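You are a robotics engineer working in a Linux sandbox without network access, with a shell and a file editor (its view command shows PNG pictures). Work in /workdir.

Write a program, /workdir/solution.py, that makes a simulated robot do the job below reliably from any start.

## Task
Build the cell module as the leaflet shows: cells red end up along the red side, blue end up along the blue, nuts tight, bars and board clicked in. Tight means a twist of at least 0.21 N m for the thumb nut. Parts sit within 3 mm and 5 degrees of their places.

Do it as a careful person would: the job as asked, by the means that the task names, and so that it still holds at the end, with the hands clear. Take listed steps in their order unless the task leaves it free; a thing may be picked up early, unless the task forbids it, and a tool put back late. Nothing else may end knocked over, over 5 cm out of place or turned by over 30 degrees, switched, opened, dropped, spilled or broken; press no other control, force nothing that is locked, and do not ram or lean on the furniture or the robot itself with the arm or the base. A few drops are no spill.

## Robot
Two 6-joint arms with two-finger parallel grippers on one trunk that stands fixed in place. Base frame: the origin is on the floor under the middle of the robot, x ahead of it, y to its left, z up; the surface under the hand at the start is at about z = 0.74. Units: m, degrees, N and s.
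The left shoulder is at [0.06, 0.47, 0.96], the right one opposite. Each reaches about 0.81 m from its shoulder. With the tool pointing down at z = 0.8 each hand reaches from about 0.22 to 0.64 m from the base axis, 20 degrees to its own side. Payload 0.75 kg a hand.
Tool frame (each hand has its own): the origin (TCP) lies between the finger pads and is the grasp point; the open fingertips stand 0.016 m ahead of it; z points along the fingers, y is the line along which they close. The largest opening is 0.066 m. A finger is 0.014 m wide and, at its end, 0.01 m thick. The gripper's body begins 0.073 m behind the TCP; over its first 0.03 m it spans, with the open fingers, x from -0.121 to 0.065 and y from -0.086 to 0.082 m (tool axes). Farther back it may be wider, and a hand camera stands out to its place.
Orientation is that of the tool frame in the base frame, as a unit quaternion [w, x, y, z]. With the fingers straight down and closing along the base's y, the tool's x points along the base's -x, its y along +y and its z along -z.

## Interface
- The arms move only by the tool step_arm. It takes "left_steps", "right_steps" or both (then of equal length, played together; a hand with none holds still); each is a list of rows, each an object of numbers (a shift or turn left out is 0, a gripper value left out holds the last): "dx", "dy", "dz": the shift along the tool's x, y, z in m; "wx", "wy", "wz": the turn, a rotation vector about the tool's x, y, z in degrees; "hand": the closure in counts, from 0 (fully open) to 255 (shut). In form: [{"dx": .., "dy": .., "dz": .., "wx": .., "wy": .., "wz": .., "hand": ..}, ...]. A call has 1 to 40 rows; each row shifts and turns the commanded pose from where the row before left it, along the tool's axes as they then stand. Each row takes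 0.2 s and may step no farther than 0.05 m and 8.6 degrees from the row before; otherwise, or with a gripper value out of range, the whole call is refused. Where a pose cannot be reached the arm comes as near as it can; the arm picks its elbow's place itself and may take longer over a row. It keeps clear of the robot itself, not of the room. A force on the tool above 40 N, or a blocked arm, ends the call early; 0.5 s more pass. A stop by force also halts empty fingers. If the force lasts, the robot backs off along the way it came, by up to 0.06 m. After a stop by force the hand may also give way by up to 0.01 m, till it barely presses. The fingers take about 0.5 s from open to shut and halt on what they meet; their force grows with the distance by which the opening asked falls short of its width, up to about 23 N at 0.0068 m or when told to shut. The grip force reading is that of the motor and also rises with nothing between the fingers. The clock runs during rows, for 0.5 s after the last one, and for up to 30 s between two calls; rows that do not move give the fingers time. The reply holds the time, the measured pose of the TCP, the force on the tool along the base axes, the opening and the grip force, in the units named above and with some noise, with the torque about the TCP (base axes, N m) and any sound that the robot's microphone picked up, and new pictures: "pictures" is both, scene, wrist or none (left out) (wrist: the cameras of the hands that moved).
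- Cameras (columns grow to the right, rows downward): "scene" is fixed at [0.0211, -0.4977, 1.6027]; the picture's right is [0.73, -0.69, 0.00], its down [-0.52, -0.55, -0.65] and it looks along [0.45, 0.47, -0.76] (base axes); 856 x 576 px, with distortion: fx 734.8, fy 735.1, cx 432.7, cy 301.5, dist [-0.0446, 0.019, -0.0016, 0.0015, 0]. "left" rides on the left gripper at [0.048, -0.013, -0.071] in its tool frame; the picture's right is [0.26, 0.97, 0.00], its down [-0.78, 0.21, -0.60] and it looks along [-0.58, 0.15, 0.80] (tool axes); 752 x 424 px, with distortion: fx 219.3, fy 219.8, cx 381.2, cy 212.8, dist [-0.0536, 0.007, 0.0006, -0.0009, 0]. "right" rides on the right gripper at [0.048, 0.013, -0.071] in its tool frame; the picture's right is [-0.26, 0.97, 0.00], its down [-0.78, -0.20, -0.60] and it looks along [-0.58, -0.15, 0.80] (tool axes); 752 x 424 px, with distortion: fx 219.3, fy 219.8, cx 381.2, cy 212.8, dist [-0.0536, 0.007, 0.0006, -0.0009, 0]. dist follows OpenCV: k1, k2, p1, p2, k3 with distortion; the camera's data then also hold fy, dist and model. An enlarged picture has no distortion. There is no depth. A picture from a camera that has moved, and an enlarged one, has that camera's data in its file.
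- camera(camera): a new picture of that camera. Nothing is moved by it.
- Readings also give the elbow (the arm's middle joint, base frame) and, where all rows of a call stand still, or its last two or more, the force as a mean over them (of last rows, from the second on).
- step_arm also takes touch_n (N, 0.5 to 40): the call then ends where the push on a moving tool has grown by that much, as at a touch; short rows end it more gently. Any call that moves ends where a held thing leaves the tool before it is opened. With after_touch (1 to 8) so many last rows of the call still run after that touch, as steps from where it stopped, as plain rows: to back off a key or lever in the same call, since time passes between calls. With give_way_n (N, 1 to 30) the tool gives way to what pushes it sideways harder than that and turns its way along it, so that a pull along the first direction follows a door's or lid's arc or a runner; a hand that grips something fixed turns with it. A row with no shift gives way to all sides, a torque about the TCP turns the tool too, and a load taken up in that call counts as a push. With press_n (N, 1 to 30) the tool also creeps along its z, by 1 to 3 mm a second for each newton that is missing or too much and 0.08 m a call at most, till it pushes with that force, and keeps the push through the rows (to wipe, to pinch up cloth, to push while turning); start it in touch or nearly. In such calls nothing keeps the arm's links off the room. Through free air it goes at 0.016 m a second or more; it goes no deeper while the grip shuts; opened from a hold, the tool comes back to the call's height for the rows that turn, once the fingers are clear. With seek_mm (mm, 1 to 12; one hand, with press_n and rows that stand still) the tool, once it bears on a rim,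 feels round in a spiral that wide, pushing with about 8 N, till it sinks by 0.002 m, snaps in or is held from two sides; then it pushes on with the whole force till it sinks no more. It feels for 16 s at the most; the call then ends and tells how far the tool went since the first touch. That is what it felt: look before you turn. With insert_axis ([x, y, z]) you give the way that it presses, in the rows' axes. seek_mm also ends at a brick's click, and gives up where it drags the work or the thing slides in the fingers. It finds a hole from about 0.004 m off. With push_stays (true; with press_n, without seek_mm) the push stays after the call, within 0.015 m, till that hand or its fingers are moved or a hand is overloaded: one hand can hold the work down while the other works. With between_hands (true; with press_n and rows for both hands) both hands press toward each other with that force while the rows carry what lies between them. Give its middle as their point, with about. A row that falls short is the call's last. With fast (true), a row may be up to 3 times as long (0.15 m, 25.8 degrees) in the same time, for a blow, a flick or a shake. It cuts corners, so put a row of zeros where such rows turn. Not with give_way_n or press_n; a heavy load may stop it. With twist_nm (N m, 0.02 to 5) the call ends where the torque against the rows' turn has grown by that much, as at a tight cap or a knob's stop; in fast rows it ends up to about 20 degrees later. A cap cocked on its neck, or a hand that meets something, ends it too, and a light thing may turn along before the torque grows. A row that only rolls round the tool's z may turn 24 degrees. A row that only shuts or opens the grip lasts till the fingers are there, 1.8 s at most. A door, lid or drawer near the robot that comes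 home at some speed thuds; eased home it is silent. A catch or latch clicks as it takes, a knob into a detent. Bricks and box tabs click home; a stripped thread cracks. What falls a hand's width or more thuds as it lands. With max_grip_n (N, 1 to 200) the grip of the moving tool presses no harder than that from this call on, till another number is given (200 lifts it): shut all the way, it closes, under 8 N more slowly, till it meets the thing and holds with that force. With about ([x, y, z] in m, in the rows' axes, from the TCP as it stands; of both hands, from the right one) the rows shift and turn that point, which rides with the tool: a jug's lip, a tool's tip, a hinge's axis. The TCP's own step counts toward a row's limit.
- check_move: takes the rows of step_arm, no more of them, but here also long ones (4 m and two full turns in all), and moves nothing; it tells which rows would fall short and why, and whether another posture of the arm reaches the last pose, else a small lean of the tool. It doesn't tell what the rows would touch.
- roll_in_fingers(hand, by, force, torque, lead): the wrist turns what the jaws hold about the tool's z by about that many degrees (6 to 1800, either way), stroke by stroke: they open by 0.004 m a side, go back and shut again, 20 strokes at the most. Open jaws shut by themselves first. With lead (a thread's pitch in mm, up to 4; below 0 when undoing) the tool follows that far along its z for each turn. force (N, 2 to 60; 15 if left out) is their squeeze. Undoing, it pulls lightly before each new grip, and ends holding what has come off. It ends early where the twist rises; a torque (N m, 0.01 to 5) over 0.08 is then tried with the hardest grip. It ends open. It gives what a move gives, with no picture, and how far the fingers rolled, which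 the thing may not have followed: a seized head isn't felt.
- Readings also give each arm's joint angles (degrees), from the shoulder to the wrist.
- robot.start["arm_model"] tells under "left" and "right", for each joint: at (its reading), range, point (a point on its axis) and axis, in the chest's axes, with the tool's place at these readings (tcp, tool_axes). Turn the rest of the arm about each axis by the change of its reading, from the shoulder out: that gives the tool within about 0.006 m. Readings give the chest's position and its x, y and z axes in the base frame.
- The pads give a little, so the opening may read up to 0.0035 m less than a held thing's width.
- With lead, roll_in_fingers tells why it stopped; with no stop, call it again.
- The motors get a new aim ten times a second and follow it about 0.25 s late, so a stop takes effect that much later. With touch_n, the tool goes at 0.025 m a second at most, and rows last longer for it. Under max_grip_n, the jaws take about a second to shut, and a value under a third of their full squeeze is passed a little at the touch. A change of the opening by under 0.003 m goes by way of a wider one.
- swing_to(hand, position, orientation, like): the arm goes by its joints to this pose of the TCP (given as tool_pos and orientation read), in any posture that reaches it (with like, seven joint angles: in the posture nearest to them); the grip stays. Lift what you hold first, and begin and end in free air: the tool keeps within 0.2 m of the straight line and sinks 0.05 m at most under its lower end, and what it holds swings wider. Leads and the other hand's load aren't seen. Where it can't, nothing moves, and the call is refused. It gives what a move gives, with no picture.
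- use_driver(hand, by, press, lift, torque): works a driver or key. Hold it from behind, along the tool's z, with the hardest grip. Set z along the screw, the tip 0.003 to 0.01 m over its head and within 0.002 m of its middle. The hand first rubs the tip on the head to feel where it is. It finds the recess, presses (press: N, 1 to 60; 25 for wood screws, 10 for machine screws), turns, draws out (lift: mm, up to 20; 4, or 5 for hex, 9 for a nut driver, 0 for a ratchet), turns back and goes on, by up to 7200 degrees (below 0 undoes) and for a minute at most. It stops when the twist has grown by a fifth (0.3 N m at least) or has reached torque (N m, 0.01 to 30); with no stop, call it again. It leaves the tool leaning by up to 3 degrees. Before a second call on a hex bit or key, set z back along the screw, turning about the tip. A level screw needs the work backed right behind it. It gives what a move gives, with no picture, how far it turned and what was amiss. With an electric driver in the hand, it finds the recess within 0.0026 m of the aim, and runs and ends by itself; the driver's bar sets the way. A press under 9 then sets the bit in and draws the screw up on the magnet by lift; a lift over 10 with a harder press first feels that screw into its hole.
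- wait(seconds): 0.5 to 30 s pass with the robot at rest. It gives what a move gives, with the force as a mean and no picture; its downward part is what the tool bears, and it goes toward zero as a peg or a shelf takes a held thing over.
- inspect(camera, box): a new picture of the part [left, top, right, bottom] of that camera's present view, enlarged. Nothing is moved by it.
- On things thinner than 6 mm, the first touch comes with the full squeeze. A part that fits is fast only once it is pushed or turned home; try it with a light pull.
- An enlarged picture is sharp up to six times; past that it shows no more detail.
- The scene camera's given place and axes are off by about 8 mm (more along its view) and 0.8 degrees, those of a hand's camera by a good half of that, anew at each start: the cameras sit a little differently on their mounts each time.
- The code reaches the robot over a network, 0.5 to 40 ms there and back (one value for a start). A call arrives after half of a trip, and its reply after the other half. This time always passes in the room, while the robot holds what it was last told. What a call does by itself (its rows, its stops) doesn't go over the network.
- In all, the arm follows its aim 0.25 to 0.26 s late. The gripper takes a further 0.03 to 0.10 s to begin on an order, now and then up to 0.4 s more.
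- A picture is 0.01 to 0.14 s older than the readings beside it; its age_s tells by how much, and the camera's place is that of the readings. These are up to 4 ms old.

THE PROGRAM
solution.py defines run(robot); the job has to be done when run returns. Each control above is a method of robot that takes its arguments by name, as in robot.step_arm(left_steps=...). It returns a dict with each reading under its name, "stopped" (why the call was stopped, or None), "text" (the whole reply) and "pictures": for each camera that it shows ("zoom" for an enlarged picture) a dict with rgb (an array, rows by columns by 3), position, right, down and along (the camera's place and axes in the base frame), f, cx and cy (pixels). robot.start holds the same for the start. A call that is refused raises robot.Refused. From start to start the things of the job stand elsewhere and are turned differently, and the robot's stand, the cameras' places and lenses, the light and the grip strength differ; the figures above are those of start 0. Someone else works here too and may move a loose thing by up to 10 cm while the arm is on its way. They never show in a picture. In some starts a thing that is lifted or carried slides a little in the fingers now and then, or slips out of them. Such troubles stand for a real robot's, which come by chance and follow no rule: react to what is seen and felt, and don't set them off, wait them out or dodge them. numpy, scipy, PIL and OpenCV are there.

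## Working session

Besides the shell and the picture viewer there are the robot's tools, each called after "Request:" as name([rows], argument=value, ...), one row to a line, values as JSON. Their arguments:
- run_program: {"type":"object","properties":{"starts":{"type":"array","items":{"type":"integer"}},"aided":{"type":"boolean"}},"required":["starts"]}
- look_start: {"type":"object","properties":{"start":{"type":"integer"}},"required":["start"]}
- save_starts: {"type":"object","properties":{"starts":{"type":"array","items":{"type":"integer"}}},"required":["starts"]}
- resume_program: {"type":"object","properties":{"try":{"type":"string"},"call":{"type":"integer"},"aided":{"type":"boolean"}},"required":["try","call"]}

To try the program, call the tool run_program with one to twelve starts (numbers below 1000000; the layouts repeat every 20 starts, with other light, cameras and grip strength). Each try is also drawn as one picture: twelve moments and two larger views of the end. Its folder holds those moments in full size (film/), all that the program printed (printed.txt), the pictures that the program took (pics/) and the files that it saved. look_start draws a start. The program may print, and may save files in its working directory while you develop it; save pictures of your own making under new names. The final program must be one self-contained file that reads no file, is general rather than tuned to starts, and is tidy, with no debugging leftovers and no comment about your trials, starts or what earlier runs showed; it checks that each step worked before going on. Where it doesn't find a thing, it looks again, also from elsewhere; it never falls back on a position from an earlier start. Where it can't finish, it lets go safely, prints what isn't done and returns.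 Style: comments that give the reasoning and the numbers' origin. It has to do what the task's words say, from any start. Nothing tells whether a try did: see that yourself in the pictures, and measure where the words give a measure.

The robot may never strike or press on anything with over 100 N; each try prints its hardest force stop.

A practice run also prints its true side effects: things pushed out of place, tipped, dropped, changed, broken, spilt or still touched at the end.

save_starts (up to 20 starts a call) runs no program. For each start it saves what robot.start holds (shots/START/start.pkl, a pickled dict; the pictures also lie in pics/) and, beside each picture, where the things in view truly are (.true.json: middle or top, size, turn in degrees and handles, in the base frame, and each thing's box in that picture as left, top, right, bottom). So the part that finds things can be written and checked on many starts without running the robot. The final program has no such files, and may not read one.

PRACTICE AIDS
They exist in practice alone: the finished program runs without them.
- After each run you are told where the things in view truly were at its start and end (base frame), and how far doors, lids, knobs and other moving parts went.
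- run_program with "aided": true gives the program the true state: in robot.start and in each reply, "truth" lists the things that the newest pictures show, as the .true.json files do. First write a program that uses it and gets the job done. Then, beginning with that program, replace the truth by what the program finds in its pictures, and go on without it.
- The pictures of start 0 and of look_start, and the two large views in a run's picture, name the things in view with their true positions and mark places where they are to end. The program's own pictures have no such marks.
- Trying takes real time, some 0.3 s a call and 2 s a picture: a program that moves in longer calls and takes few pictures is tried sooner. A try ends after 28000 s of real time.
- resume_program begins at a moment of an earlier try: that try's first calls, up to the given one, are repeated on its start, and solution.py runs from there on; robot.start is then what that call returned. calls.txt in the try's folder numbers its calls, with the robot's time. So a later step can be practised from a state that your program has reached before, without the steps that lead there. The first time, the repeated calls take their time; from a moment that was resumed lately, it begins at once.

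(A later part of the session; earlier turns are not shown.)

```bash
cd /workdir; cat src/p5_map.py; cat src/p6_eye.py
```

```text
# ---------------------------------------------------------------- the map

class Body:
    """Anything that the map places: a pose in its parent's frame, with slots for that pose's error."""

    def __init__(self, parent, local):
        self.parent, self.local, self.slots = parent, local, None

    @property
    def pose(self):
        return self.local if self.parent is None else self.parent.pose @ self.local

    def correct(self, error):
        self.local = nudged(self.local, error)

    def leverage(self):
        """The nudge of this body for an error in each slot of the map."""
        rows, axes = np.zeros((6, Map.SLOTS)), EYE
        if self.parent is not None:
            above = self.parent.pose
            rows, axes = carry(self.pose[:3, 3] - above[:3, 3]) @ self.parent.leverage(), above[:3, :3]
        rows[:, self.slots] = both(axes)
        return rows


class Chain(Body):
    """An arm. Its tool is not where the motors say: each joint is off by a fixed angle and by one
    that grows with the load on it, and the shoulder stands a little shifted and tilted."""

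    # The task gives 2 to 6 degrees for the sum of them at the tool.
    DOUBT = spread(*[1.3 * DEG] * 3, *[2.5 * DEG] * 3, *[6 * MM] * 3, *[0.7 * DEG] * 2, 0.02, 0.02, 0.1, 0.1)

    def __init__(self, shoulder):
        super().__init__(None, np.eye(4))
        self.shoulder, self.errors, self.q = shoulder, np.zeros(15), np.zeros(6)

    def foot(self):
        return pose(turn([*self.errors[9:11], 0]), self.shoulder + self.errors[6:9])

    @staticmethod
    def load(q):
        """The lever of the hand's weight about the four joints that can bear it."""
        links = frames(q)
        return jacobian(links, apply(links[5], (-0.015, 0, 0)))[2, 1:5]

    def offsets(self, q):
        return self.errors[:6] + np.r_[0, self.errors[11:] * self.load(q), 0]

    def tool_at(self, q):
        return self.foot() @ frames(q + self.offsets(q))[-1]

    def angles_for(self, tool):
        q = angles(inv(self.foot()) @ tool)
        return None if np.isnan(q).any() else q - self.offsets(q - self.errors[:6])

    def place(self, q):
        self.q, self.local = q, self.tool_at(q)

    def correct(self, error):
        self.errors = self.errors + error
        self.place(self.q)

    def leverage(self):
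        foot, point = self.foot(), self.local[:3, 3]
        joints = jacobian([foot @ m for m in frames(self.q + self.offsets(self.q))], point)
        rows = np.zeros((6, Map.SLOTS))
        rows[:, self.slots] = np.c_[joints, carry(point - foot[:3, 3])[:, :5], joints[:, 1:5] * self.load(self.q)]
        return rows


class Part(Body, Solid):
    def __init__(self, kind, where):
        super().__init__(None, where)
        self.kind, self.shape = kind, SHAPES[kind]

    def snapshot(self):
        return Solid(self.shape, self.pose)


def flat_doubt(sideways, turned):
    """The doubt of a part that rests on something level."""
    return spread(sideways, sideways, 0.2 * MM, 0.1 * DEG, 0.1 * DEG, turned)


UNSEEN, GONE, DOUBTFUL, THERE = range(4)


class Map:
    """One Kalman filter over both arms' errors, the cameras' mounts and the poses of all parts,
    so that every picture both calibrates the arm and places the parts that it shows."""

    SLOTS = 240
    AREA = np.array([[0.2, -0.64], [0.84, 0.64]])

    def __init__(self):
        self.doubt = np.zeros((self.SLOTS, self.SLOTS))
        self.bodies, self.suspects, self.templates, self.verdicts = [], [], {}, {}

    def add(self, body, doubt):
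        taken = [slot for b in self.bodies for slot in b.slots]
        body.slots = np.setdiff1d(np.arange(self.SLOTS), taken)[:len(doubt)]
        self.bodies.append(body)
        self.loosen(body, doubt, keep=0)
        return body

    def remove(self, body):
        self.bodies.remove(body)

    def loosen(self, body, doubt, keep=1.0):
        self.doubt[body.slots] *= keep
        self.doubt[:, body.slots] *= keep
        self.doubt[np.ix_(body.slots, body.slots)] += doubt

    def attach(self, part, parent, local, doubt):
        part.parent, part.local = parent, local
        self.loosen(part, doubt, keep=0)

    def parts(self, kind=None):
        found = [b for b in self.bodies if isinstance(b, Part) and kind in (None, b.kind) and b not in self.suspects]
        return sorted(found, key=lambda part: list(SHAPES).index(part.kind))

    def solids(self, but=()):
        return [part.snapshot() for part in self.parts() if part not in but]

    def between(self, body, camera):
        """Leverage on the pose of a body as a camera sees it."""
        return body.leverage() - carry(body.pose[:3, 3] - camera.pose[:3, 3]) @ camera.leverage()

    def absorb(self, rows, information, evidence):
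        cross = self.doubt @ rows.T
        gain = cross @ inv(np.eye(len(rows)) + information @ rows @ cross)
        error = gain @ evidence
        self.doubt -= gain @ information @ cross.T
        self.doubt = (self.doubt + self.doubt.T) / 2
        for body in self.bodies:
            body.correct(error[body.slots])

    def locate(self, view, part, new=False):
        """Fit one part to the picture and learn from it, if enough of its edges and colours agree.
        Says whether it is THERE, GONE, DOUBTFUL or, with too little of it in view, UNSEEN."""
        solid, rows = part.snapshot(), self.between(part, view.camera)
        others = view.backdrop or self.solids(but=[part])
        if view.scale(solid.middle) > 1.4 / MM:
            solid.shape = CLOSE_UPS.get(part.kind, part.shape)
        marks = apply(solid.pose, solid.shape.points[solid.shape.tints != HIDDEN][::3])
        screens = [p for p in self.parts() if p is not part and p.kind not in ("rack", "stand")]
        clear = first_hits(screens, view.eye, unit(marks - view.eye))[0] > norm(marks - view.eye, axis=1)
        shown = (view.sees(marks) & clear).mean()
        if shown < (0.15 if not new else 0.6 if solid.shape.radius > 0.08 else 0.75):
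            return UNSEEN
        leeway = spread(*[0.5 * MM] * 3, *[0.3 * DEG] * 3)
        outline, information, evidence = fit(view, solid, rows @ self.doubt @ rows.T + leeway, others)
        if len(outline.points) < FEWEST_EDGES:
            return UNSEEN
        aliased = part.kind in PITCHES and part.parent is None and outline.agreement() < 0.95
        for slip in SIDES if aliased else ():
            along = shift(slip * PITCHES[part.kind])
            rival = Solid(solid.shape, part.pose @ along)
            result = fit(view, rival, rows @ self.doubt @ rows.T + leeway, others, guess=solid.pose @ along)
            if len(result[0].points) > 0.7 * len(outline.points) and result[0].agreement() > outline.agreement() + 0.05:
                (outline, information, evidence), solid = result, rival
                part.local = part.local @ along
                self.loosen(part, flat_doubt(5 * MM, DEG))
                break
        if new and any(p.distance(solid.middle[None])[0] < 4 * MM for p in screens):
            return UNSEEN
        agreement, merit = outline.agreement(), Swatches(solid, others, view.eye, 30).merit(view)
        self.report(view, part, outline, agreement, shown, merit)
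        strict = new or self.uncertainty(view, part) > 0.012
        if agreement + max(merit - 0.75, 0) < (0.75 if strict else 0.6) or merit < (0.55 if strict else 0.35):
            return UNSEEN if shown < 0.5 else GONE if agreement < 0.35 and merit < 0.4 else DOUBTFUL
        # The shapes are right to about 0.15 mm, which limits how well their size tells their distance.
        ray = solid.middle - view.eye
        blur = spread(*[0.1 * MM] * 3, *[0.15 * MM / solid.shape.radius] * 3)
        blur[:3, :3] += np.outer(ray, ray) * (0.2 * MM / solid.shape.radius) ** 2
        softer = inv(np.eye(6) + information @ blur * (400 if part.kind == "leaflet" else 1))
        self.absorb(rows, softer @ information, softer @ evidence)
        view.pose = view.camera.pose
        return THERE

    def seek(self, view, part, slide):
        """Look for a member of the module up to about twice slide from where the map has it, and
        take the rest of the module along. Returns whether it was found."""
        base, basis = part.parent or part, root(flat_doubt(slide, 5 * slide))
        home, x = base.local, align(view, part.snapshot(), basis, self.solids(but=[part]))
        base.local = nudged(part.pose, basis @ x) @ inv(part.pose) @ home
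        self.loosen(base, flat_doubt(9 * MM, 3 * DEG))
        found = self.locate(view, part) == THERE
        if not found:
            base.local = home
        return found

    def bare(self, view, solid):
        """Whether the picture shows nothing but table where a solid would stand, and 10 mm round it."""
        steps = np.arange(-0.1, 0.1, 3 * MM)
        points = np.stack(np.meshgrid(solid.middle[0] + steps, solid.middle[1] + steps, TABLE), -1).reshape(-1, 3)
        points = points[solid.distance(points) < 0.01]
        hidden = first_hits(self.solids(), view.eye, unit(points - view.eye))[0] < np.inf
        points = points[view.sees(points) & ~hidden]
        share = (view.rate(points, WOOD, 2) > 0.25).mean() if len(points) else 1
        self.report_bare(share, len(points))
        return share > 0.75

    def report_bare(self, *args):
        pass

    def report(self, *args):
        pass

    def uncertainty(self, view, part):
        rows = self.between(part, view.camera)[:2]
        return np.sqrt(np.trace(rows @ self.doubt @ rows.T))

    def template(self, kind, way, towards):
        """Swatches of a resting part, for the nearest of a few directions from which it may be seen."""
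        key = (kind, way, *towards)
        if key not in self.templates:
            solid = Solid(SHAPES[kind], RESTS[kind][way][0])
            eye = solid.middle + 0.4 * rz(towards[0] * 30 * DEG) @ ry(towards[1] * 15 * DEG) @ UP
            # A cell may stand in the rack, and the board in its stand, which hide their feet.
            housed = way == 0 and kind in ("cell", "board")
            cover = [Solid(COLLAR, shift())] if housed else []
            self.templates[key] = Swatches(solid, cover, eye, 36 if kind == "rack" else 16, ground=not housed)
        return self.templates[key]

    def guesses(self, view, kind, way):
        """Poses at which the picture has the colours of this kind of part, the best first."""
        rest, colour, key = RESTS[kind][way]
        key = apply(rest, np.array(key) * MM)
        upright = kind in ROUND and abs(rest[2, 2]) > 0.9
        step = (8 if kind == "rack" else 2 if upright else 4) * MM
        spots = np.stack(np.meshgrid(*(np.arange(a, b, step) for a, b in self.AREA.T), TABLE + key[2]), -1)
        spots = spots[view.sees(spots)]
        blur = min(step, 3 * MM) * 0.8 * view.f / (view.eye[2] - TABLE)
        spots = spots[view.rate(spots, colour, blur) > 0.45]
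        depth, behind = first_hits(self.solids(), view.eye, unit(spots - view.eye))
        spots = spots[(depth > norm(spots - view.eye, axis=1) + 4 * MM) & (behind != colour) & (behind != HIDDEN)]
        to = unit(view.eye - spots)
        bins = np.rint(np.c_[np.arctan2(to[:, 1], to[:, 0]) / (30 * DEG), np.arccos(to[:, 2]) / (15 * DEG)])
        found = []
        for azimuth, slant in np.unique(bins, axis=0):
            here = spots[(bins == (azimuth, slant)).all(1)]
            for yaw in np.arange(0, 360, 360 if upright else 6):
                swatches, axes = self.template(kind, way, (round(azimuth - yaw / 30) % 12, slant)), rz(yaw * DEG)
                if colour not in swatches.colours:
                    continue
                points = here[:, None] + (swatches.points - key) @ axes.T
                scores = swatches.score(view.rate(points, swatches.colours, blur))
                found += [(scores[i], pose(axes, here[i] - axes @ key) @ rest)
                          for i in np.argsort(-scores)[:400 if upright else 4] if scores[i] > 0.45]
        kept = []
        for score, where in sorted(found, key=lambda guess: -guess[0]):
            middle = apply(where, SHAPES[kind].middle)
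            if all(norm(middle - other) > 0.018 for other in kept):
                kept.append(middle)
                yield score, where

    def discover(self, view, kind, fallen, unsettled):
        """Add the parts of this kind that the picture shows and the map lacks."""
        for way in range(len(RESTS[kind]) if fallen else min(len(RESTS[kind]), 1)):
            failures = 0
            for score, where in self.guesses(view, kind, way) if self.lacks(kind) else ():
                where = self.raised(kind, where, view)
                middle = apply(where, SHAPES[kind].middle)[None]
                if any(p.distance(middle)[0] < (0.04 if p in unsettled and p.kind == kind else 4 * MM)
                       for p in self.parts() if p.kind not in ("rack", "stand")):
                    continue
                part = self.add(Part(kind, where), flat_doubt(5 * MM, 4 * DEG))
                part.score = score
                self.tie(part, view)
                new = [part]
                if kind == "board" and way == 0 and self.lacks("stand"):
                    new.append(self.add(Part("stand", shift(z=-6 * MM)), flat_doubt(MM, DEG)))
                    new[1].parent = part
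                if self.locate(view, part, new=True) == THERE:
                    for other in new[1:]:
                        self.rebase(other, None)
                else:
                    failures += 1
                    for body in new:
                        self.remove(body)
                if failures > 4 or not self.lacks(kind):
                    break

    def lacks(self, kind):
        return COUNTS[kind] - len(self.parts(kind))

    def rebase(self, part, parent):
        """Let a part ride with another parent, staying where it is and as well known as it is."""
        rows, where = part.leverage(), part.pose
        if parent is not None:
            rows = both(parent.pose[:3, :3].T) @ self.between(part, parent)
            where = inv(parent.pose) @ where
        part.parent, part.local = parent, where
        self.derive(part, rows, 0)

    def derive(self, part, rows, own):
        cross = rows @ self.doubt
        self.doubt[part.slots], self.doubt[:, part.slots] = cross, cross.T
        self.doubt[np.ix_(part.slots, part.slots)] = own + cross @ rows.T

    def tie(self, part, view):
        """A new part was placed through the camera, so it shares the camera's errors on the table."""
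        ray = part.pose[:3, 3] - view.eye
        onto = np.zeros((6, 6))
        onto[:3, :3], onto[5, 5] = EYE - np.outer(ray, UP) / ray[2], 1
        self.derive(part, onto @ carry(ray) @ view.camera.leverage(), self.doubt[np.ix_(part.slots, part.slots)])

    def raised(self, kind, where, view):
        """A cell that stands in the rack stands on its floor."""
        for rack in self.parts("rack") if kind == "cell" else ():
            if rack.distance(where[None, :3, 3])[0] < 2 * MM:
                ray = apply(where, (0, 0, CELL_LENGTH)) - view.eye
                return shift(*ray * RACK_FLOOR / ray[2]) @ where
        return where

    def study(self, view, fallen=False):
        """Check the known parts against a picture, large and unlike ones first, drop the loose ones
        that are gone, and add new ones. Returns the parts that it confirmed."""
        self.verdicts = verdicts = {}
        tried = {}
        for part in 2 * self.parts():
            unsure = self.uncertainty(view, part)
            # While the camera is unsure by a good part of the cells' spacing, one could pass for another.
            vague = unsure > 0.012 and part.kind in ("cell", "stand")
            if not (vague or verdicts.get(part) == THERE or unsure > 0.6 * tried.get(part, np.inf)):
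                verdicts[part], tried[part] = self.locate(view, part), unsure
        known = self.parts()
        unsettled = [part for part in known if self.uncertainty(view, part) > 0.008]
        # A part that doesn't fit stands aside, so that it can be found anew if it was shifted or misread.
        self.suspects = [part for part in known if verdicts.get(part) in (GONE, DOUBTFUL) and part.parent is None
                         and not any(other.parent is part for other in known)
                         and (part.kind not in ROUND or part not in unsettled)][:8]
        for kind in RESTS:
            self.discover(view, kind, fallen, unsettled)
        new = [part for part in self.parts() if part not in known]
        while self.suspects:
            part = self.suspects.pop()
            replaced = any(p.kind == part.kind and norm(p.middle - part.middle) < 0.02 for p in new)
            if replaced or self.lacks(part.kind) < 0 or verdicts[part] == GONE and part not in unsettled:
                self.remove(part)
        return new + [part for part in known if verdicts.get(part) == THERE]


# ---------------------------------------------------------------- an arm as the map knows it

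def pose_in(reply, side):
    return pose(Rotation.from_quat(np.roll(reply[side + "_orientation"], -1)).as_matrix(), reply[side + "_tool_pos"])


def camera_in(picture):
    axes = np.array([picture[k] for k in ("right", "down", "along")]).T
    return pose(Rotation.from_matrix(axes).as_matrix(), picture["position"])


class Limb:
    """Where an arm's tool and camera truly are, and what its camera shows."""

    # What the arm's model leaves unexplained; it changes as the posture does.
    SLACK = spread(*[0.6 * MM] * 3, *[0.15 * DEG] * 3)

    def __init__(self, start, world, side):
        self.world, self.side, self.other, self.offering = world, side, None, False
        self.shoulder = np.add(start["chest position"], start["arm_model"][side]["point"][1])
        self.outward = np.sign(self.shoulder[1])
        self.chain = world.add(Chain(self.shoulder), Chain.DOUBT)
        self.tool = world.add(Body(self.chain, np.eye(4)), self.SLACK)
        self.mount = inv(pose_in(start, side)) @ camera_in(start["pictures"][side])
        self.camera = world.add(Body(self.tool, self.mount), spread(*[4 * MM] * 3, *[0.4 * DEG] * 3))
        self.opening, self.wood = start[side + "_grip_width"], np.array([190, 172, 145], np.float32)
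        self.follow(pose_in(start, side))

    def follow(self, reading):
        """Take over a tool pose as the motors read it."""
        q = angles(shift(*-self.shoulder) @ reading)
        keep = 0.95 * np.exp(-norm(q - self.chain.q) / 0.8)
        self.chain.place(q)
        self.tool.local = nudged(np.eye(4), keep * gap(self.tool.local, np.eye(4)))
        self.world.loosen(self.tool, (1 - keep ** 2) * self.SLACK, keep)

    def view_of(self, picture):
        """A picture of this hand's camera, placed by the readings that came with it."""
        self.follow(camera_in(picture) @ inv(self.mount))
        view = View(picture, self.camera)
        self.hide_hands(view)
        self.wood = view.balance(self.wood)
        return view

    def hide_hands(self, view):
        view.free[:] = 1
        # The fingers are black, and lie so near the lens that their hulls cover much more than they do.
        dark = cv2.morphologyEx(np.uint8((view.rgb < 0.42 * self.wood).all(2)), cv2.MORPH_OPEN, np.ones((5, 5)))
        for hull in finger_hulls(self.opening, 2 * MM):
            view.mask(apply(self.tool.pose, hull), cv2.dilate(dark, np.ones((9, 9))) > 0)
        # A hand that offers a cell lies behind it, and is as dull in colour as the room.
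        if self.other.offering:
            view.backdrop = [Solid(BACKDROP, view.pose @ shift(z=view.depth(self.other.tool.pose[:3, 3]) + 0.05))]
        for hull in finger_hulls(self.other.opening, 2 * MM) + [HAND_BODY] * (not self.other.offering):
            corners = apply(self.other.tool.pose, hull)
            if view.depth(corners).min() > 0.01:
                view.mask(corners)

    def find_mount(self, view):
        """Learn how the camera sits on the hand from where it sees the open fingertips."""
        view.free[:] = 1
        rows = self.world.between(self.tool, self.camera)
        doubt = rows @ self.world.doubt @ rows.T
        solid = Solid(None, self.tool.pose)
        outline, information, evidence = fit(view, solid, doubt, [], FingerOutline)
        self.world.report(view, None, outline, outline.agreement(), 1, 1)
        if outline.agreement() > 0.6:
            softer = inv(np.eye(6) + information @ spread(*[0.4 * MM] * 3, *[2 * DEG] * 3))
            self.world.absorb(rows, softer @ information, softer @ evidence)
            view.pose = self.camera.pose
        self.hide_hands(view)
```

```bash
cd /workdir; cat src/p1_geom.py src/p2_shapes.py src/p8_plan.py
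```

```text
import functools
import itertools
import re

import cv2
import numpy as np
from scipy.spatial.transform import Rotation

cv2.setNumThreads(1)
MM = 1e-3
DEG = np.pi / 180
TABLE = 0.74
EYE = np.eye(3)
UP = EYE[2]
inv = np.linalg.inv
norm = np.linalg.norm


# ---------------------------------------------------------------- poses

def turn(vector):
    return cv2.Rodrigues(np.asarray(vector, float))[0]


def turn_of(matrix):
    return Rotation.from_matrix(matrix).as_rotvec()


def rx(a):
    return turn([a, 0, 0])


def ry(a):
    return turn([0, a, 0])


def rz(a):
    return turn([0, 0, a])


def pose(rotation=EYE, place=(0, 0, 0)):
    m = np.eye(4)
    m[:3, :3], m[:3, 3] = rotation, place
    return m


def shift(x=0.0, y=0.0, z=0.0):
    return pose(EYE, (x, y, z))


def apply(m, points):
    return np.asarray(points) @ m[:3, :3].T + m[:3, 3]


def nudged(m, d):
    """Pose m shifted by d[:3] and turned by d[3:] about its own origin, in the outer axes."""
    return pose(turn(d[3:]) @ m[:3, :3], m[:3, 3] + d[:3])


def gap(a, b):
    """The nudge that takes pose b to pose a."""
    return np.r_[a[:3, 3] - b[:3, 3], turn_of(a[:3, :3] @ b[:3, :3].T)]


def yaw_of(m):
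    return np.arctan2(m[1, 0], m[0, 0])


def first(entry):
    return entry[0]


def wrap(a):
    return (a + np.pi) % (2 * np.pi) - np.pi


def unit(v):
    return v / np.maximum(norm(v, axis=-1, keepdims=True), 1e-12)


def spread(*sigmas):
    return np.diag(np.square(sigmas))


def root(covariance):
    values, vectors = np.linalg.eigh(covariance)
    return vectors * np.sqrt(np.maximum(values, 0))


def carry(lever):
    """Takes a nudge of a rigid body about one point to the same nudge about a point lever away."""
    m = np.eye(6)
    m[:3, 3:] = np.cross(EYE, lever).T
    return m


def both(rotation):
    return np.kron(np.eye(2), rotation)


# ---------------------------------------------------------------- shapes of the parts

WOOD, RED, BLUE, GOLD, GREEN, PAD, BLACK, SLATE, GREY, METAL, WHITE, COPPER, DOT, HIDDEN = range(14)


class Shape:
    """A part as boxes (colour, x0, x1, y0, y1, z0, z1), upright cylinders (colour, x, y, r, z0, z1)
    and bores (x, y, r, z0, z1) through them, all given in mm, with its origin under its middle."""

    def __init__(self, boxes=(), cylinders=(), bores=()):
        boxes = np.array(boxes, float).reshape(-1, 7)
        cylinders = np.array(cylinders, float).reshape(-1, 6)
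        self.colours = np.r_[boxes[:, 0], cylinders[:, 0]].astype(int)
        self.low = np.minimum(boxes[:, 1::2], boxes[:, 2::2]) * MM
        self.high = np.maximum(boxes[:, 1::2], boxes[:, 2::2]) * MM
        self.cylinders = cylinders[:, 1:] * MM
        self.bores = np.array(bores, float).reshape(-1, 5) * MM
        self.points, self.tangents, self.tints = self._edges()
        self.skin = self.edges_from((1, 0.3, 0))[0]
        self.middle = (self.points.min(0) + self.points.max(0)) / 2
        self.radius = norm(self.points - self.middle, axis=1).max() + MM

    def _edges(self):
        points, tangents, tints = [], [], []
        for low, high, colour in zip(self.low, self.high, self.colours):
            for axis in range(3):
                n = int(np.clip((high[axis] - low[axis]) / (3 * MM), 2, 24))
                for ends in itertools.product((low, high), repeat=2):
                    p = np.empty((n, 3))
                    p[:, axis] = low[axis] + (high[axis] - low[axis]) * (np.arange(n) + 0.5) / n
                    for k in (0, 1):
                        p[:, (axis + 1 + k) % 3] = ends[k][(axis + 1 + k) % 3]
                    points.append(p)
                    tangents.append(np.tile(EYE[axis], (n, 1)))
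                    tints += [colour] * n
        colours = [*self.colours[len(self.low):], *[METAL] * len(self.bores)]
        for (x, y, r, z0, z1), colour in zip(np.r_[self.cylinders, self.bores], colours):
            a = np.linspace(0, 2 * np.pi, 28 if r > 8 * MM else 12, endpoint=False) + 0.1
            for z in (z0, z1) if z1 - z0 > 0.5 * MM else (z1,):
                points.append(np.c_[x + r * np.cos(a), y + r * np.sin(a), z + 0 * a])
                tangents.append(np.c_[-np.sin(a), np.cos(a), 0 * a])
                tints += [colour] * len(a)
        return np.concatenate(points), np.concatenate(tangents), np.array(tints)

    def edges_from(self, eye):
        """Points and tangents on the fixed edges and on the cylinders' outlines as seen from eye."""
        points, tangents = [self.points], [self.tangents]
        for x, y, r, z0, z1 in self.cylinders:
            away = np.hypot(eye[0] - x, eye[1] - y)
            n = int((z1 - z0) / (2.5 * MM))
            if n and away > 1.05 * r:
                z = z0 + (z1 - z0) * (np.arange(n) + 0.5) / n
                for side in (-1, 1):
                    a = np.arctan2(eye[1] - y, eye[0] - x) + side * np.arccos(r / away)
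                    points.append(np.c_[x + r * np.cos(a) + 0 * z, y + r * np.sin(a) + 0 * z, z])
                    tangents.append(np.tile(UP, (n, 1)))
        return np.concatenate(points), np.concatenate(tangents)

    @staticmethod
    def _span_in_cylinders(rows, eye, rays):
        ox, oy = eye[0] - rows[:, 0], eye[1] - rows[:, 1]
        a = rays[:, :1] ** 2 + rays[:, 1:2] ** 2
        b = rays[:, :1] * ox + rays[:, 1:2] * oy
        root = np.sqrt(np.maximum(b * b - a * (ox * ox + oy * oy - rows[:, 2] ** 2), 0))
        t0, t1 = (rows[:, 3] - eye[2]) / rays[:, 2:], (rows[:, 4] - eye[2]) / rays[:, 2:]
        return (np.maximum((-b - root) / a, np.minimum(t0, t1)),
                np.minimum((-b + root) / a, np.maximum(t0, t1)))

    def cast(self, eye, rays):
        """Distance (inf for a miss) and colour of the first surface along each unit ray."""
        rays = np.where(np.abs(rays) < 1e-7, 1e-7, rays)
        enter, leave = self._span_in_cylinders(self.cylinders, eye, rays)
        if len(self.low):
            t0, t1 = (self.low - eye) / rays[:, None], (self.high - eye) / rays[:, None]
            enter = np.c_[np.minimum(t0, t1).max(2), enter]
            leave = np.c_[np.maximum(t0, t1).min(2), leave]
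        for start, end in zip(*(t.T for t in self._span_in_cylinders(self.bores, eye, rays))):
            k = np.flatnonzero(end > start)
            inside = (enter[k] > start[k, None] - 1e-6) & (enter[k] < end[k, None])
            enter[k] = np.where(inside, end[k, None], enter[k])
        enter[(enter > leave - 1e-7) | (enter < 0)] = np.inf
        nearest = enter.argmin(1)
        return enter[np.arange(len(rays)), nearest], self.colours[nearest]

    def distance(self, points):
        """How far each point lies outside the part (bores count as solid)."""
        p = points[:, None]
        c = self.cylinders
        to_boxes = norm(np.maximum(np.maximum(self.low - p, p - self.high), 0), axis=2)
        to_cylinders = np.hypot(np.maximum(norm(p[..., :2] - c[:, :2], axis=2) - c[:, 2], 0),
                                np.maximum(np.maximum(c[:, 3] - p[..., 2], p[..., 2] - c[:, 4]), 0))
        return np.c_[to_boxes, to_cylinders].min(1)


SIDES = (-1, 1)
POLES = ((-1, RED), (1, BLUE))
SOCKETS_X, SOCKETS_Y, STUDS_X, FRAMES_Y, DOT_PITCH = (-39, -13, 13, 39), 24, 70, 27.5, 13.33


def bar_shape(colour):
    """Upright faces of copper mirror what is near: the bar's sole the table, and its post the knob."""
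    return Shape([(WOOD, -50, 50, -7, 7, 0, 3), (colour, -50, 50, -7, 7, 3, 10.3)],
                 [(colour, 0, 0, 6.4, 10.3, 24.8), (HIDDEN, 0, 0, 2.9, 24.8, 30.5), (COPPER, 0, 0, 2.9, 30.5, 30.6)])


# Sizes as measured on enlarged pictures of the parts. The holders have their red side at -y.
SHAPES = {
    "holder": Shape(
        [(METAL, -85, 85, -45, 45, 0, 5.7)]
        + [(BLACK, -52, 52, s * 10.4, s * 38, 5.7, 18.8) for s in SIDES]
        + [(BLACK, s * 50.5, s * 56, -10.4, 10.4, 5.7, 18.8) for s in SIDES]
        + [(c, -52, 52, s * 38, s * 44.5, 5.7, 18.8) for s, c in POLES],
        [(METAL, s * STUDS_X, 0, 3.9, 5.7, 96) for s in SIDES],
        [(x, s * SOCKETS_Y, 11, 5.7, 18.8) for s in SIDES for x in SOCKETS_X]),
    "top": Shape(
        [(WHITE, -57.6, 57.6, -38.8, 38.8, 8, 12.9), (HIDDEN, -52, 52, -37.3, 37.3, 0, 8),
         (WHITE, -82, 82, -14, 14, 8, 12.9), (WHITE, -25, 25, -6.8, 6.8, 12.9, 31.6),
         (HIDDEN, -20.8, 20.8, -2.2, 2.2, 31.6, 31.7)]
        + [(c, -53.4, 53.4, s * y, s * (y + 3), 12.9, 17.7) for s, c in POLES for y in (17, 35)]
        + [(c, t * 50.4, t * 53.4, s * 20, s * 35, 12.9, 17.7) for s, c in POLES for t in SIDES],
        [], [(s * STUDS_X, 0, 4.5, 8, 12.9) for s in SIDES]),
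    "rack": Shape([(SLATE, -100, 100, -55, 55, 0, 21.7)], [],
                  [(x, s * 27.5, 11.7, 5, 21.7) for x in (-75, -25, 25, 75) for s in SIDES]),
    # An A3 card; it is known by the plan of the module that is printed at its lower right.
    "leaflet": Shape(
        [(HIDDEN, -210, 210, 0, 299, -3, 0), (WHITE, 12, 186, 4, 84, 0, 0.05), (GREY, 34, 164, 10, 77, 0, 0.1),
         (RED, 60, 138.5, 11, 30, 0, 0.2), (BLUE, 60, 138.5, 57, 76, 0, 0.2)],
        [(GOLD, x, 43.5, 12, 0, 0.2) for x in (46.8, 151.8)]),
    # The strip's bevels and upright faces mirror what is near: the pads, and lower down the table.
    "strip": Shape(
        [(WOOD, -50, 50, -10, 10, 0, 18), (HIDDEN, -50, 50, -10, 10, 18, 43), (METAL, -49, 49, -9, 9, 43, 44)]
        + [(PAD, -48, 48, s * 10, s * 12.4, 18, 39.8) for s in SIDES],
        [(DOT, i * DOT_PITCH, 0, 3.4, 44, 44.1) for i in range(-3, 4)]),
    "red bar": bar_shape(RED),
    "blue bar": bar_shape(BLUE),
    "board": Shape([(GREEN, -20, 20, -2, 2, 0, 35.3), (HIDDEN, -8, 8, -3.7, 3.7, 9, 28.3)]),
    "stand": Shape([(SLATE, -34, 34, -20, 20, 0, 4.9)]
                   + [(SLATE, -26, 26, s * 2.5, s * 8, 4.9, 15) for s in SIDES]
                   + [(SLATE, s * 20.5, s * 26, -2.5, 2.5, 4.9, 15) for s in SIDES]),
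    "nut": Shape([], [(GOLD, 0, 0, 15.2, 5.4, 18.4), (HIDDEN, 0, 0, 12, 0, 5.4),
                      (HIDDEN, 0, 0, 4.5, 18.4, 18.5)]),
    "cell": Shape([], [(BLUE, 0, 0, 10.35, 0.3, 13.2), (GREY, 0, 0, 10.35, 13.2, 56.5), (RED, 0, 0, 10.35, 56.5, 69.7),
                       (METAL, 0, 0, 4.6, 69.7, 69.8), (METAL, 0, 0, 7, 0.2, 0.3)]),
}
# From nearby, a cell's bare chamfers show as well.
CLOSE_UPS = {"cell": Shape([], [
    (BLUE, 0, 0, 10.45, 1, 13.2), (GREY, 0, 0, 10.45, 13.2, 56.5), (RED, 0, 0, 10.45, 56.5, 69),
    (GREY, 0, 0, 10.4, 0.8, 69.2), (GREY, 0, 0, 9.85, 0.3, 69.7),
    (BLUE, 0, 0, 9.2, 0, 0.3), (GREY, 0, 0, 7, -0.1, 0), (RED, 0, 0, 9.2, 69.7, 70), (GREY, 0, 0, 4.6, 70, 70.1)])}
# Rows of like features also fit one place along.
PITCHES = {"strip": DOT_PITCH * MM}
COUNTS = {kind: {"cell": 8, "nut": 2}.get(kind, 1) for kind in SHAPES}
ROUND = ("cell", "nut")
CELL_LENGTH = 70 * MM
RACK_FLOOR = 5 * MM
BACKDROP = Shape([(GREY, -900, 900, -900, 900, 0, 1)])
COLLAR = Shape([(SLATE, -30, 30, -15, 15, 0, 15)])


def lying(rotation, height):
    return pose(rotation, (0, 0, height * MM))


# The ways a part can rest on the table, the one in which it is laid out first, each with the colour
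# that gives it away and a point (mm, in the part's frame) where that colour shows from above.
RESTS = {
    "leaflet": [(lying(rx(60 * DEG), 2), BLUE, (99, 66, 0))],
    "holder": [(shift(), RED, (0, -41, 19))],
    "top": [(shift(), RED, (0, -36, 18))],
    "rack": [(shift(), SLATE, (0, 0, 22))],
    "strip": [(shift(), PAD, (0, 11, 36)), (lying(rx(90 * DEG), 11), PAD, (0, 12, 28))],
    "red bar": [(shift(), RED, (25, 0, 10)), (lying(rx(90 * DEG), 7), RED, (25, 7, 7))],
    "blue bar": [(shift(), BLUE, (25, 0, 10)), (lying(rx(90 * DEG), 7), BLUE, (25, 7, 7))],
    "board": [(lying(EYE, 6), GREEN, (14, 0, 33)), (lying(rx(90 * DEG), 3.5), GREEN, (14, 2, 18))],
    "nut": [(shift(), GOLD, (0, 0, 18)), (lying(rx(180 * DEG), 18.5), GOLD, (0, 0, 5))],
    "cell": [(shift(), RED, (0, 0, 68)), (lying(rx(180 * DEG), 70), BLUE, (0, 0, 2)),
             (lying(rx(90 * DEG), 10.5), RED, (0, 8, 63))],
}


# ---------------------------------------------------------------- choosing how to hold a part

# The pads press hardest midway between the TCP and the fingertips.
PINCH = np.array([FINGER_X / 2, 0, 8 * MM])

FLIP = pose(rx(np.pi), (0, 0, CELL_LENGTH))
# From this far back the taker sees the whole of a part that it is offered.
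STANDOFF = 0.07


def hold(width, reach, closing=0, side=0, cost=0):
    """A way to hold a part, in mm and degrees: its width there, the point down to which the fingertips
    reach, the turn of the line of closing from the part's y, and the turn about the part's x from above
    to the side from which the hand comes."""
    return width * MM, pose(rx(side * DEG) @ rz(closing * DEG), np.multiply(reach, MM)), cost


# Fingers that close along a bar have its back under them when they press it in.
BAR_HOLDS = [hold(12.8, (0, 0, 12.2), a, cost=1.5 * np.cos(a * DEG) ** 2) for a in range(0, 180, 30)]
# The later holds of each kind are for a part that has fallen over, and leave room for the other hand.
HOLDS = {
    "cell": [hold(21, (0, 0, 48)), hold(21, (0, 0, 22), side=180)],
    "strip": [hold(25, (0, 0, 22)), hold(25, (18, 0, 24), cost=6), hold(44, (12, 6, 22), side=90)],
    "top": [hold(13.6, (0, 0, 20)), hold(50, (0, 0, 16), 90)],
    "nut": [hold(30.4, (0, 0, 6.5)), hold(30.4, (0, 0, 16), side=180)],
    "red bar": BAR_HOLDS + [hold(10.4, (30, 5, 5.2), side=90)],
    "blue bar": BAR_HOLDS + [hold(10.4, (30, 5, 5.2), side=90)],
    "board": [hold(7.4, (0, 0, 18)), hold(40, (0, 0, 18), 90), hold(40, (0, 3, 8), 90, side=90)],
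}


def alike(kind):
    """The turns about its upright axis that leave a part looking the same."""
    return [pose(rz(a * DEG)) for a in range(0, 360, {"top": 360, "cell": 10, "nut": 10}.get(kind, 180))]


@functools.cache
def hand_shape(opening_mm):
    """The gripper in boxes, from the task's figures and the finger wedges in the pictures."""
    rail, camera, mount = (-30, 34, -86, 86, -160, -73), (34, 68, -28, 28, -95, -62), (-125, -30, -36, 36, -160, -85)
    boxes, x = [(BLACK, *box) for box in (rail, camera, mount)], FINGER_X / MM
    for s in SIDES:
        y = s * opening_mm / 2
        boxes += [(BLACK, x - 8.5, x + 7.5, y, y + s * 10, -8, 16)]
        boxes += [(BLACK, x - 14, x + 14, y, y + s * 18, -28, -8), (BLACK, x - 22, x + 28, y, y + s * 36, -73, -28)]
    return Shape(boxes)


def clearance(solid, obstacles, enough=0.015):
    """The least distance of a solid from the table and the obstacles, up to enough."""
    points = apply(solid.pose, solid.shape.points)
    least = enough
    for other in obstacles:
        near = points[norm(points - other.middle, axis=1) < other.shape.radius + least]
        if len(near) or norm(other.middle - solid.middle) < solid.shape.radius:
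            least = min(least, other.distance(near).min(initial=least),
                        solid.distance(apply(other.pose, other.shape.skin)).min())
        if least == 0:
            break
    return least


class Grasp:
    """The tool's pose in a part's frame for one hold, tilted about the line of closing to reach farther."""

    def __init__(self, kind, width, frame, cost, tilt):
        self.kind, self.width, self.tilt = kind, width, tilt
        axes = frame[:3, :3] @ ry(-tilt * DEG) @ DOWN
        # The fingertip's lower corner, 8 mm ahead of the pinch and 7 mm beside it, sets the height.
        self.pinch = apply(frame, (8 * abs(np.cos(tilt * DEG)) + 7 * abs(np.sin(tilt * DEG))) * MM * UP)
        # A nut is held on the wrist's axis, about which it will be turned.
        self.local = pose(axes, self.pinch - axes @ (PINCH * (kind != "nut", 1, 1)))
        self.cost = min((tilt / (22 if tilt > 0 else 14)) ** 2, 6 + abs(tilt) / 50) + 0.5 * (tilt != 0)
        # At its seat a part goes in best from straight above, and a nut in no other way.
        self.seating = np.inf if tilt and kind == "nut" else cost + (tilt / 20) ** 2

    def skews(self):
        """Costs and turns by which the jaws may meet the part askew; they square it up as they shut."""
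        yield 0, np.eye(4)
        leans = {"strip": (0, -10, 10), "board": (0,)}.get(self.kind, ())
        for yaw, lean in itertools.product((0, -7, 7, -14, 14, -21, 21), leans):
            if yaw or lean:
                askew = shift(*self.pinch) @ pose(rz(yaw * DEG) @ rx(lean * DEG)) @ shift(*-self.pinch)
                yield 1 + (yaw / (13 if self.kind == "strip" else 5)) ** 2 + (lean / 5) ** 2, askew

    def opening(self, tool, where, picking):
        """How wide the jaws open to take the part, with more room if askew, or to let it go."""
        askew = 0 if self.kind in ROUND else norm(np.cross(tool[:3, 1], where[:3, :3] @ self.local[:3, 1]))
        return min(self.width + (13 * MM + 0.05 * askew if picking else 5.5 * MM), WIDEST)


@functools.cache
def grasps(kind):
    tilts = [0, 8, 16, 24, 32, 40, 46, 52, 58, -8, -16, -24, -32] + [74, 90, -90] * (kind in ROUND)
    return [Grasp(kind, width, frame @ pose(rz(half)), cost, tilt) for width, frame, cost in HOLDS[kind]
            for half in (0, np.pi)[:1 + (kind not in ROUND)] for tilt in tilts]


@functools.cache
def approaches(kind, picking):
    """For each grasp of a kind, the tool's poses in the part's frame, with what each costs."""
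    ways = [[(cost, same @ skew @ grasp.local) for same in alike(kind) for cost, skew in grasp.skews()
             if picking or not cost] for grasp in grasps(kind)]
    return np.array([[cost for cost, _ in row] for row in ways]), np.array([[m for _, m in row] for row in ways])


class Station:
    """A pose at which a part is taken or left, and how well each arm and grasp can do that there."""

    def __init__(self, kind, where, obstacles, rise=0.03, picking=False, seating=False):
        self.kind, self.where, self.obstacles, self.rise, self.picking = kind, where, obstacles, rise, picking
        self.extra, local = approaches(kind, picking)
        if seating:
            self.extra = self.extra + [[grasp.seating] for grasp in grasps(kind)]
        self.tools = where @ local
        self.downward = self.tools[..., 2, 2] < -0.5
        self.strains, self.found = {}, {}

    def costs(self, arm):
        """The cost of each grasp and way, as far as the arm's joints go."""
        if arm not in self.strains:
            tools, strains = self.tools[self.downward], np.full(self.downward.shape, np.inf)
            strains[self.downward] = np.maximum(arm.strain(tools), arm.strain(shift(z=self.rise) @ tools))
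            self.strains[arm] = self.extra + strains
        return self.strains[arm]

    def bounds(self, arm):
        return self.costs(arm).min(1)

    def best(self, arm, grasp):
        """Cost and tool pose of the best way with this grasp, with the room round the hand counted in."""
        if (arm, grasp) not in self.found:
            g, best = grasps(self.kind).index(grasp), (np.inf, None)
            for k in np.argsort(self.costs(arm)[g]):
                cost, tool = self.costs(arm)[g, k], self.tools[g, k]
                if cost >= best[0]:
                    break
                hand = Solid(hand_shape(round(grasp.opening(tool, self.where, self.picking) / MM)), tool)
                # The table's height is known better than the parts' places, so its room counts double.
                over = apply(tool, hand.shape.points)[:, 2].min() - TABLE
                room = min(clearance(hand, self.obstacles), 2 * over + 2 * MM)
                cost += 2 * (1 - room / 0.015) ** 2 + 8 * max(1 - room / (3 * MM), 0)
                if room > 0.5 * MM and cost < best[0]:
                    best = (cost, tool)
            self.found[arm, grasp] = best
        return self.found[arm, grasp]


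def choices(arms, stations, only):
    """Each arm and grasp (or only one grasp) with the least that it can cost to serve all these stations."""
    return [(grasp.cost + bound, arm, grasp) for arm in arms
            for grasp, bound in zip(grasps(stations[0].kind), sum(station.bounds(arm) for station in stations))
            if only in (None, grasp)]


def least(arms, stations, only=None):
    return min(choice[0] for choice in choices(arms, stations, only))


def choose(arms, stations, only=None):
    """Cost, arm and grasp of the best way to serve all these stations with one grasp."""
    best = (np.inf, None, None)
    for bound, arm, grasp in sorted(choices(arms, stations, only), key=first):
        if bound >= best[0]:
            break
        cost = grasp.cost + sum(station.best(arm, grasp)[0] for station in stations)
        if cost < best[0]:
            best = (cost, arm, grasp)
    return best


@functools.cache
def passes(giving, taking):
    """The taker's tool poses, in the giver's tool frame, in which both hands fit on one part."""
    giver = [Solid(hand_shape(round(giving.width / MM) + spare), np.eye(4)) for spare in (0, 8)]
    taker = hand_shape(round(taking.width / MM) + 12)
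    tools = [inv(giving.local) @ same @ taking.local for same in alike(giving.kind)[::1 + (giving.kind in ROUND)]]
    return [tool for tool in tools if norm(apply(tool, PINCH) - PINCH) > 0.02 or abs(tool[1, 1]) < 0.3
            if all(clearance(Solid(taker, tool @ shift(z=-back)), giver) > 3 * MM for back in (0, 0.03))]


def meeting(giver, grasp):
    """Cost, giver's tool pose and taker's pose relative to it for passing a part above the module:
    each hand comes from its own side, and the taker's camera looks down past the giver's fingers."""
    side, best = giver.outward, (np.inf, None, None)
    ways = np.array([hand_pose((0, 0, 0), -side * azimuth * DEG, tilt * DEG, roll * DEG)
                     for azimuth in range(50, 131, 20) for tilt in range(30, 121, 15) for roll in range(0, 360, 30)])
    gives = np.concatenate([shift(x, y * side, TABLE + z) @ ways
                            for x in (0.32, 0.38, 0.44) for y in (-0.03, 0.03, 0.09) for z in (0.28, 0.34)])
    giving = np.where(lowest(gives) > TABLE + 0.15, giver.strain(gives), np.inf)
    gives, giving = gives[giving < 2], giving[giving < 2]
    for way in passes(giver.grasp, grasp):
        takes = gives @ way
        costs = giving + np.maximum(giver.other.strain(takes), giver.other.strain(takes @ shift(z=-STANDOFF)))
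        costs += way[1, 0] ** 2 + 1 - takes[:, 2, 0]
        costs[(lowest(takes) < TABLE + 0.15) | (side * takes[:, 1, 2] < 0.3)] = np.inf
        best = min(best, (costs.min(), gives[costs.argmin()], way), key=first)
    return best
```

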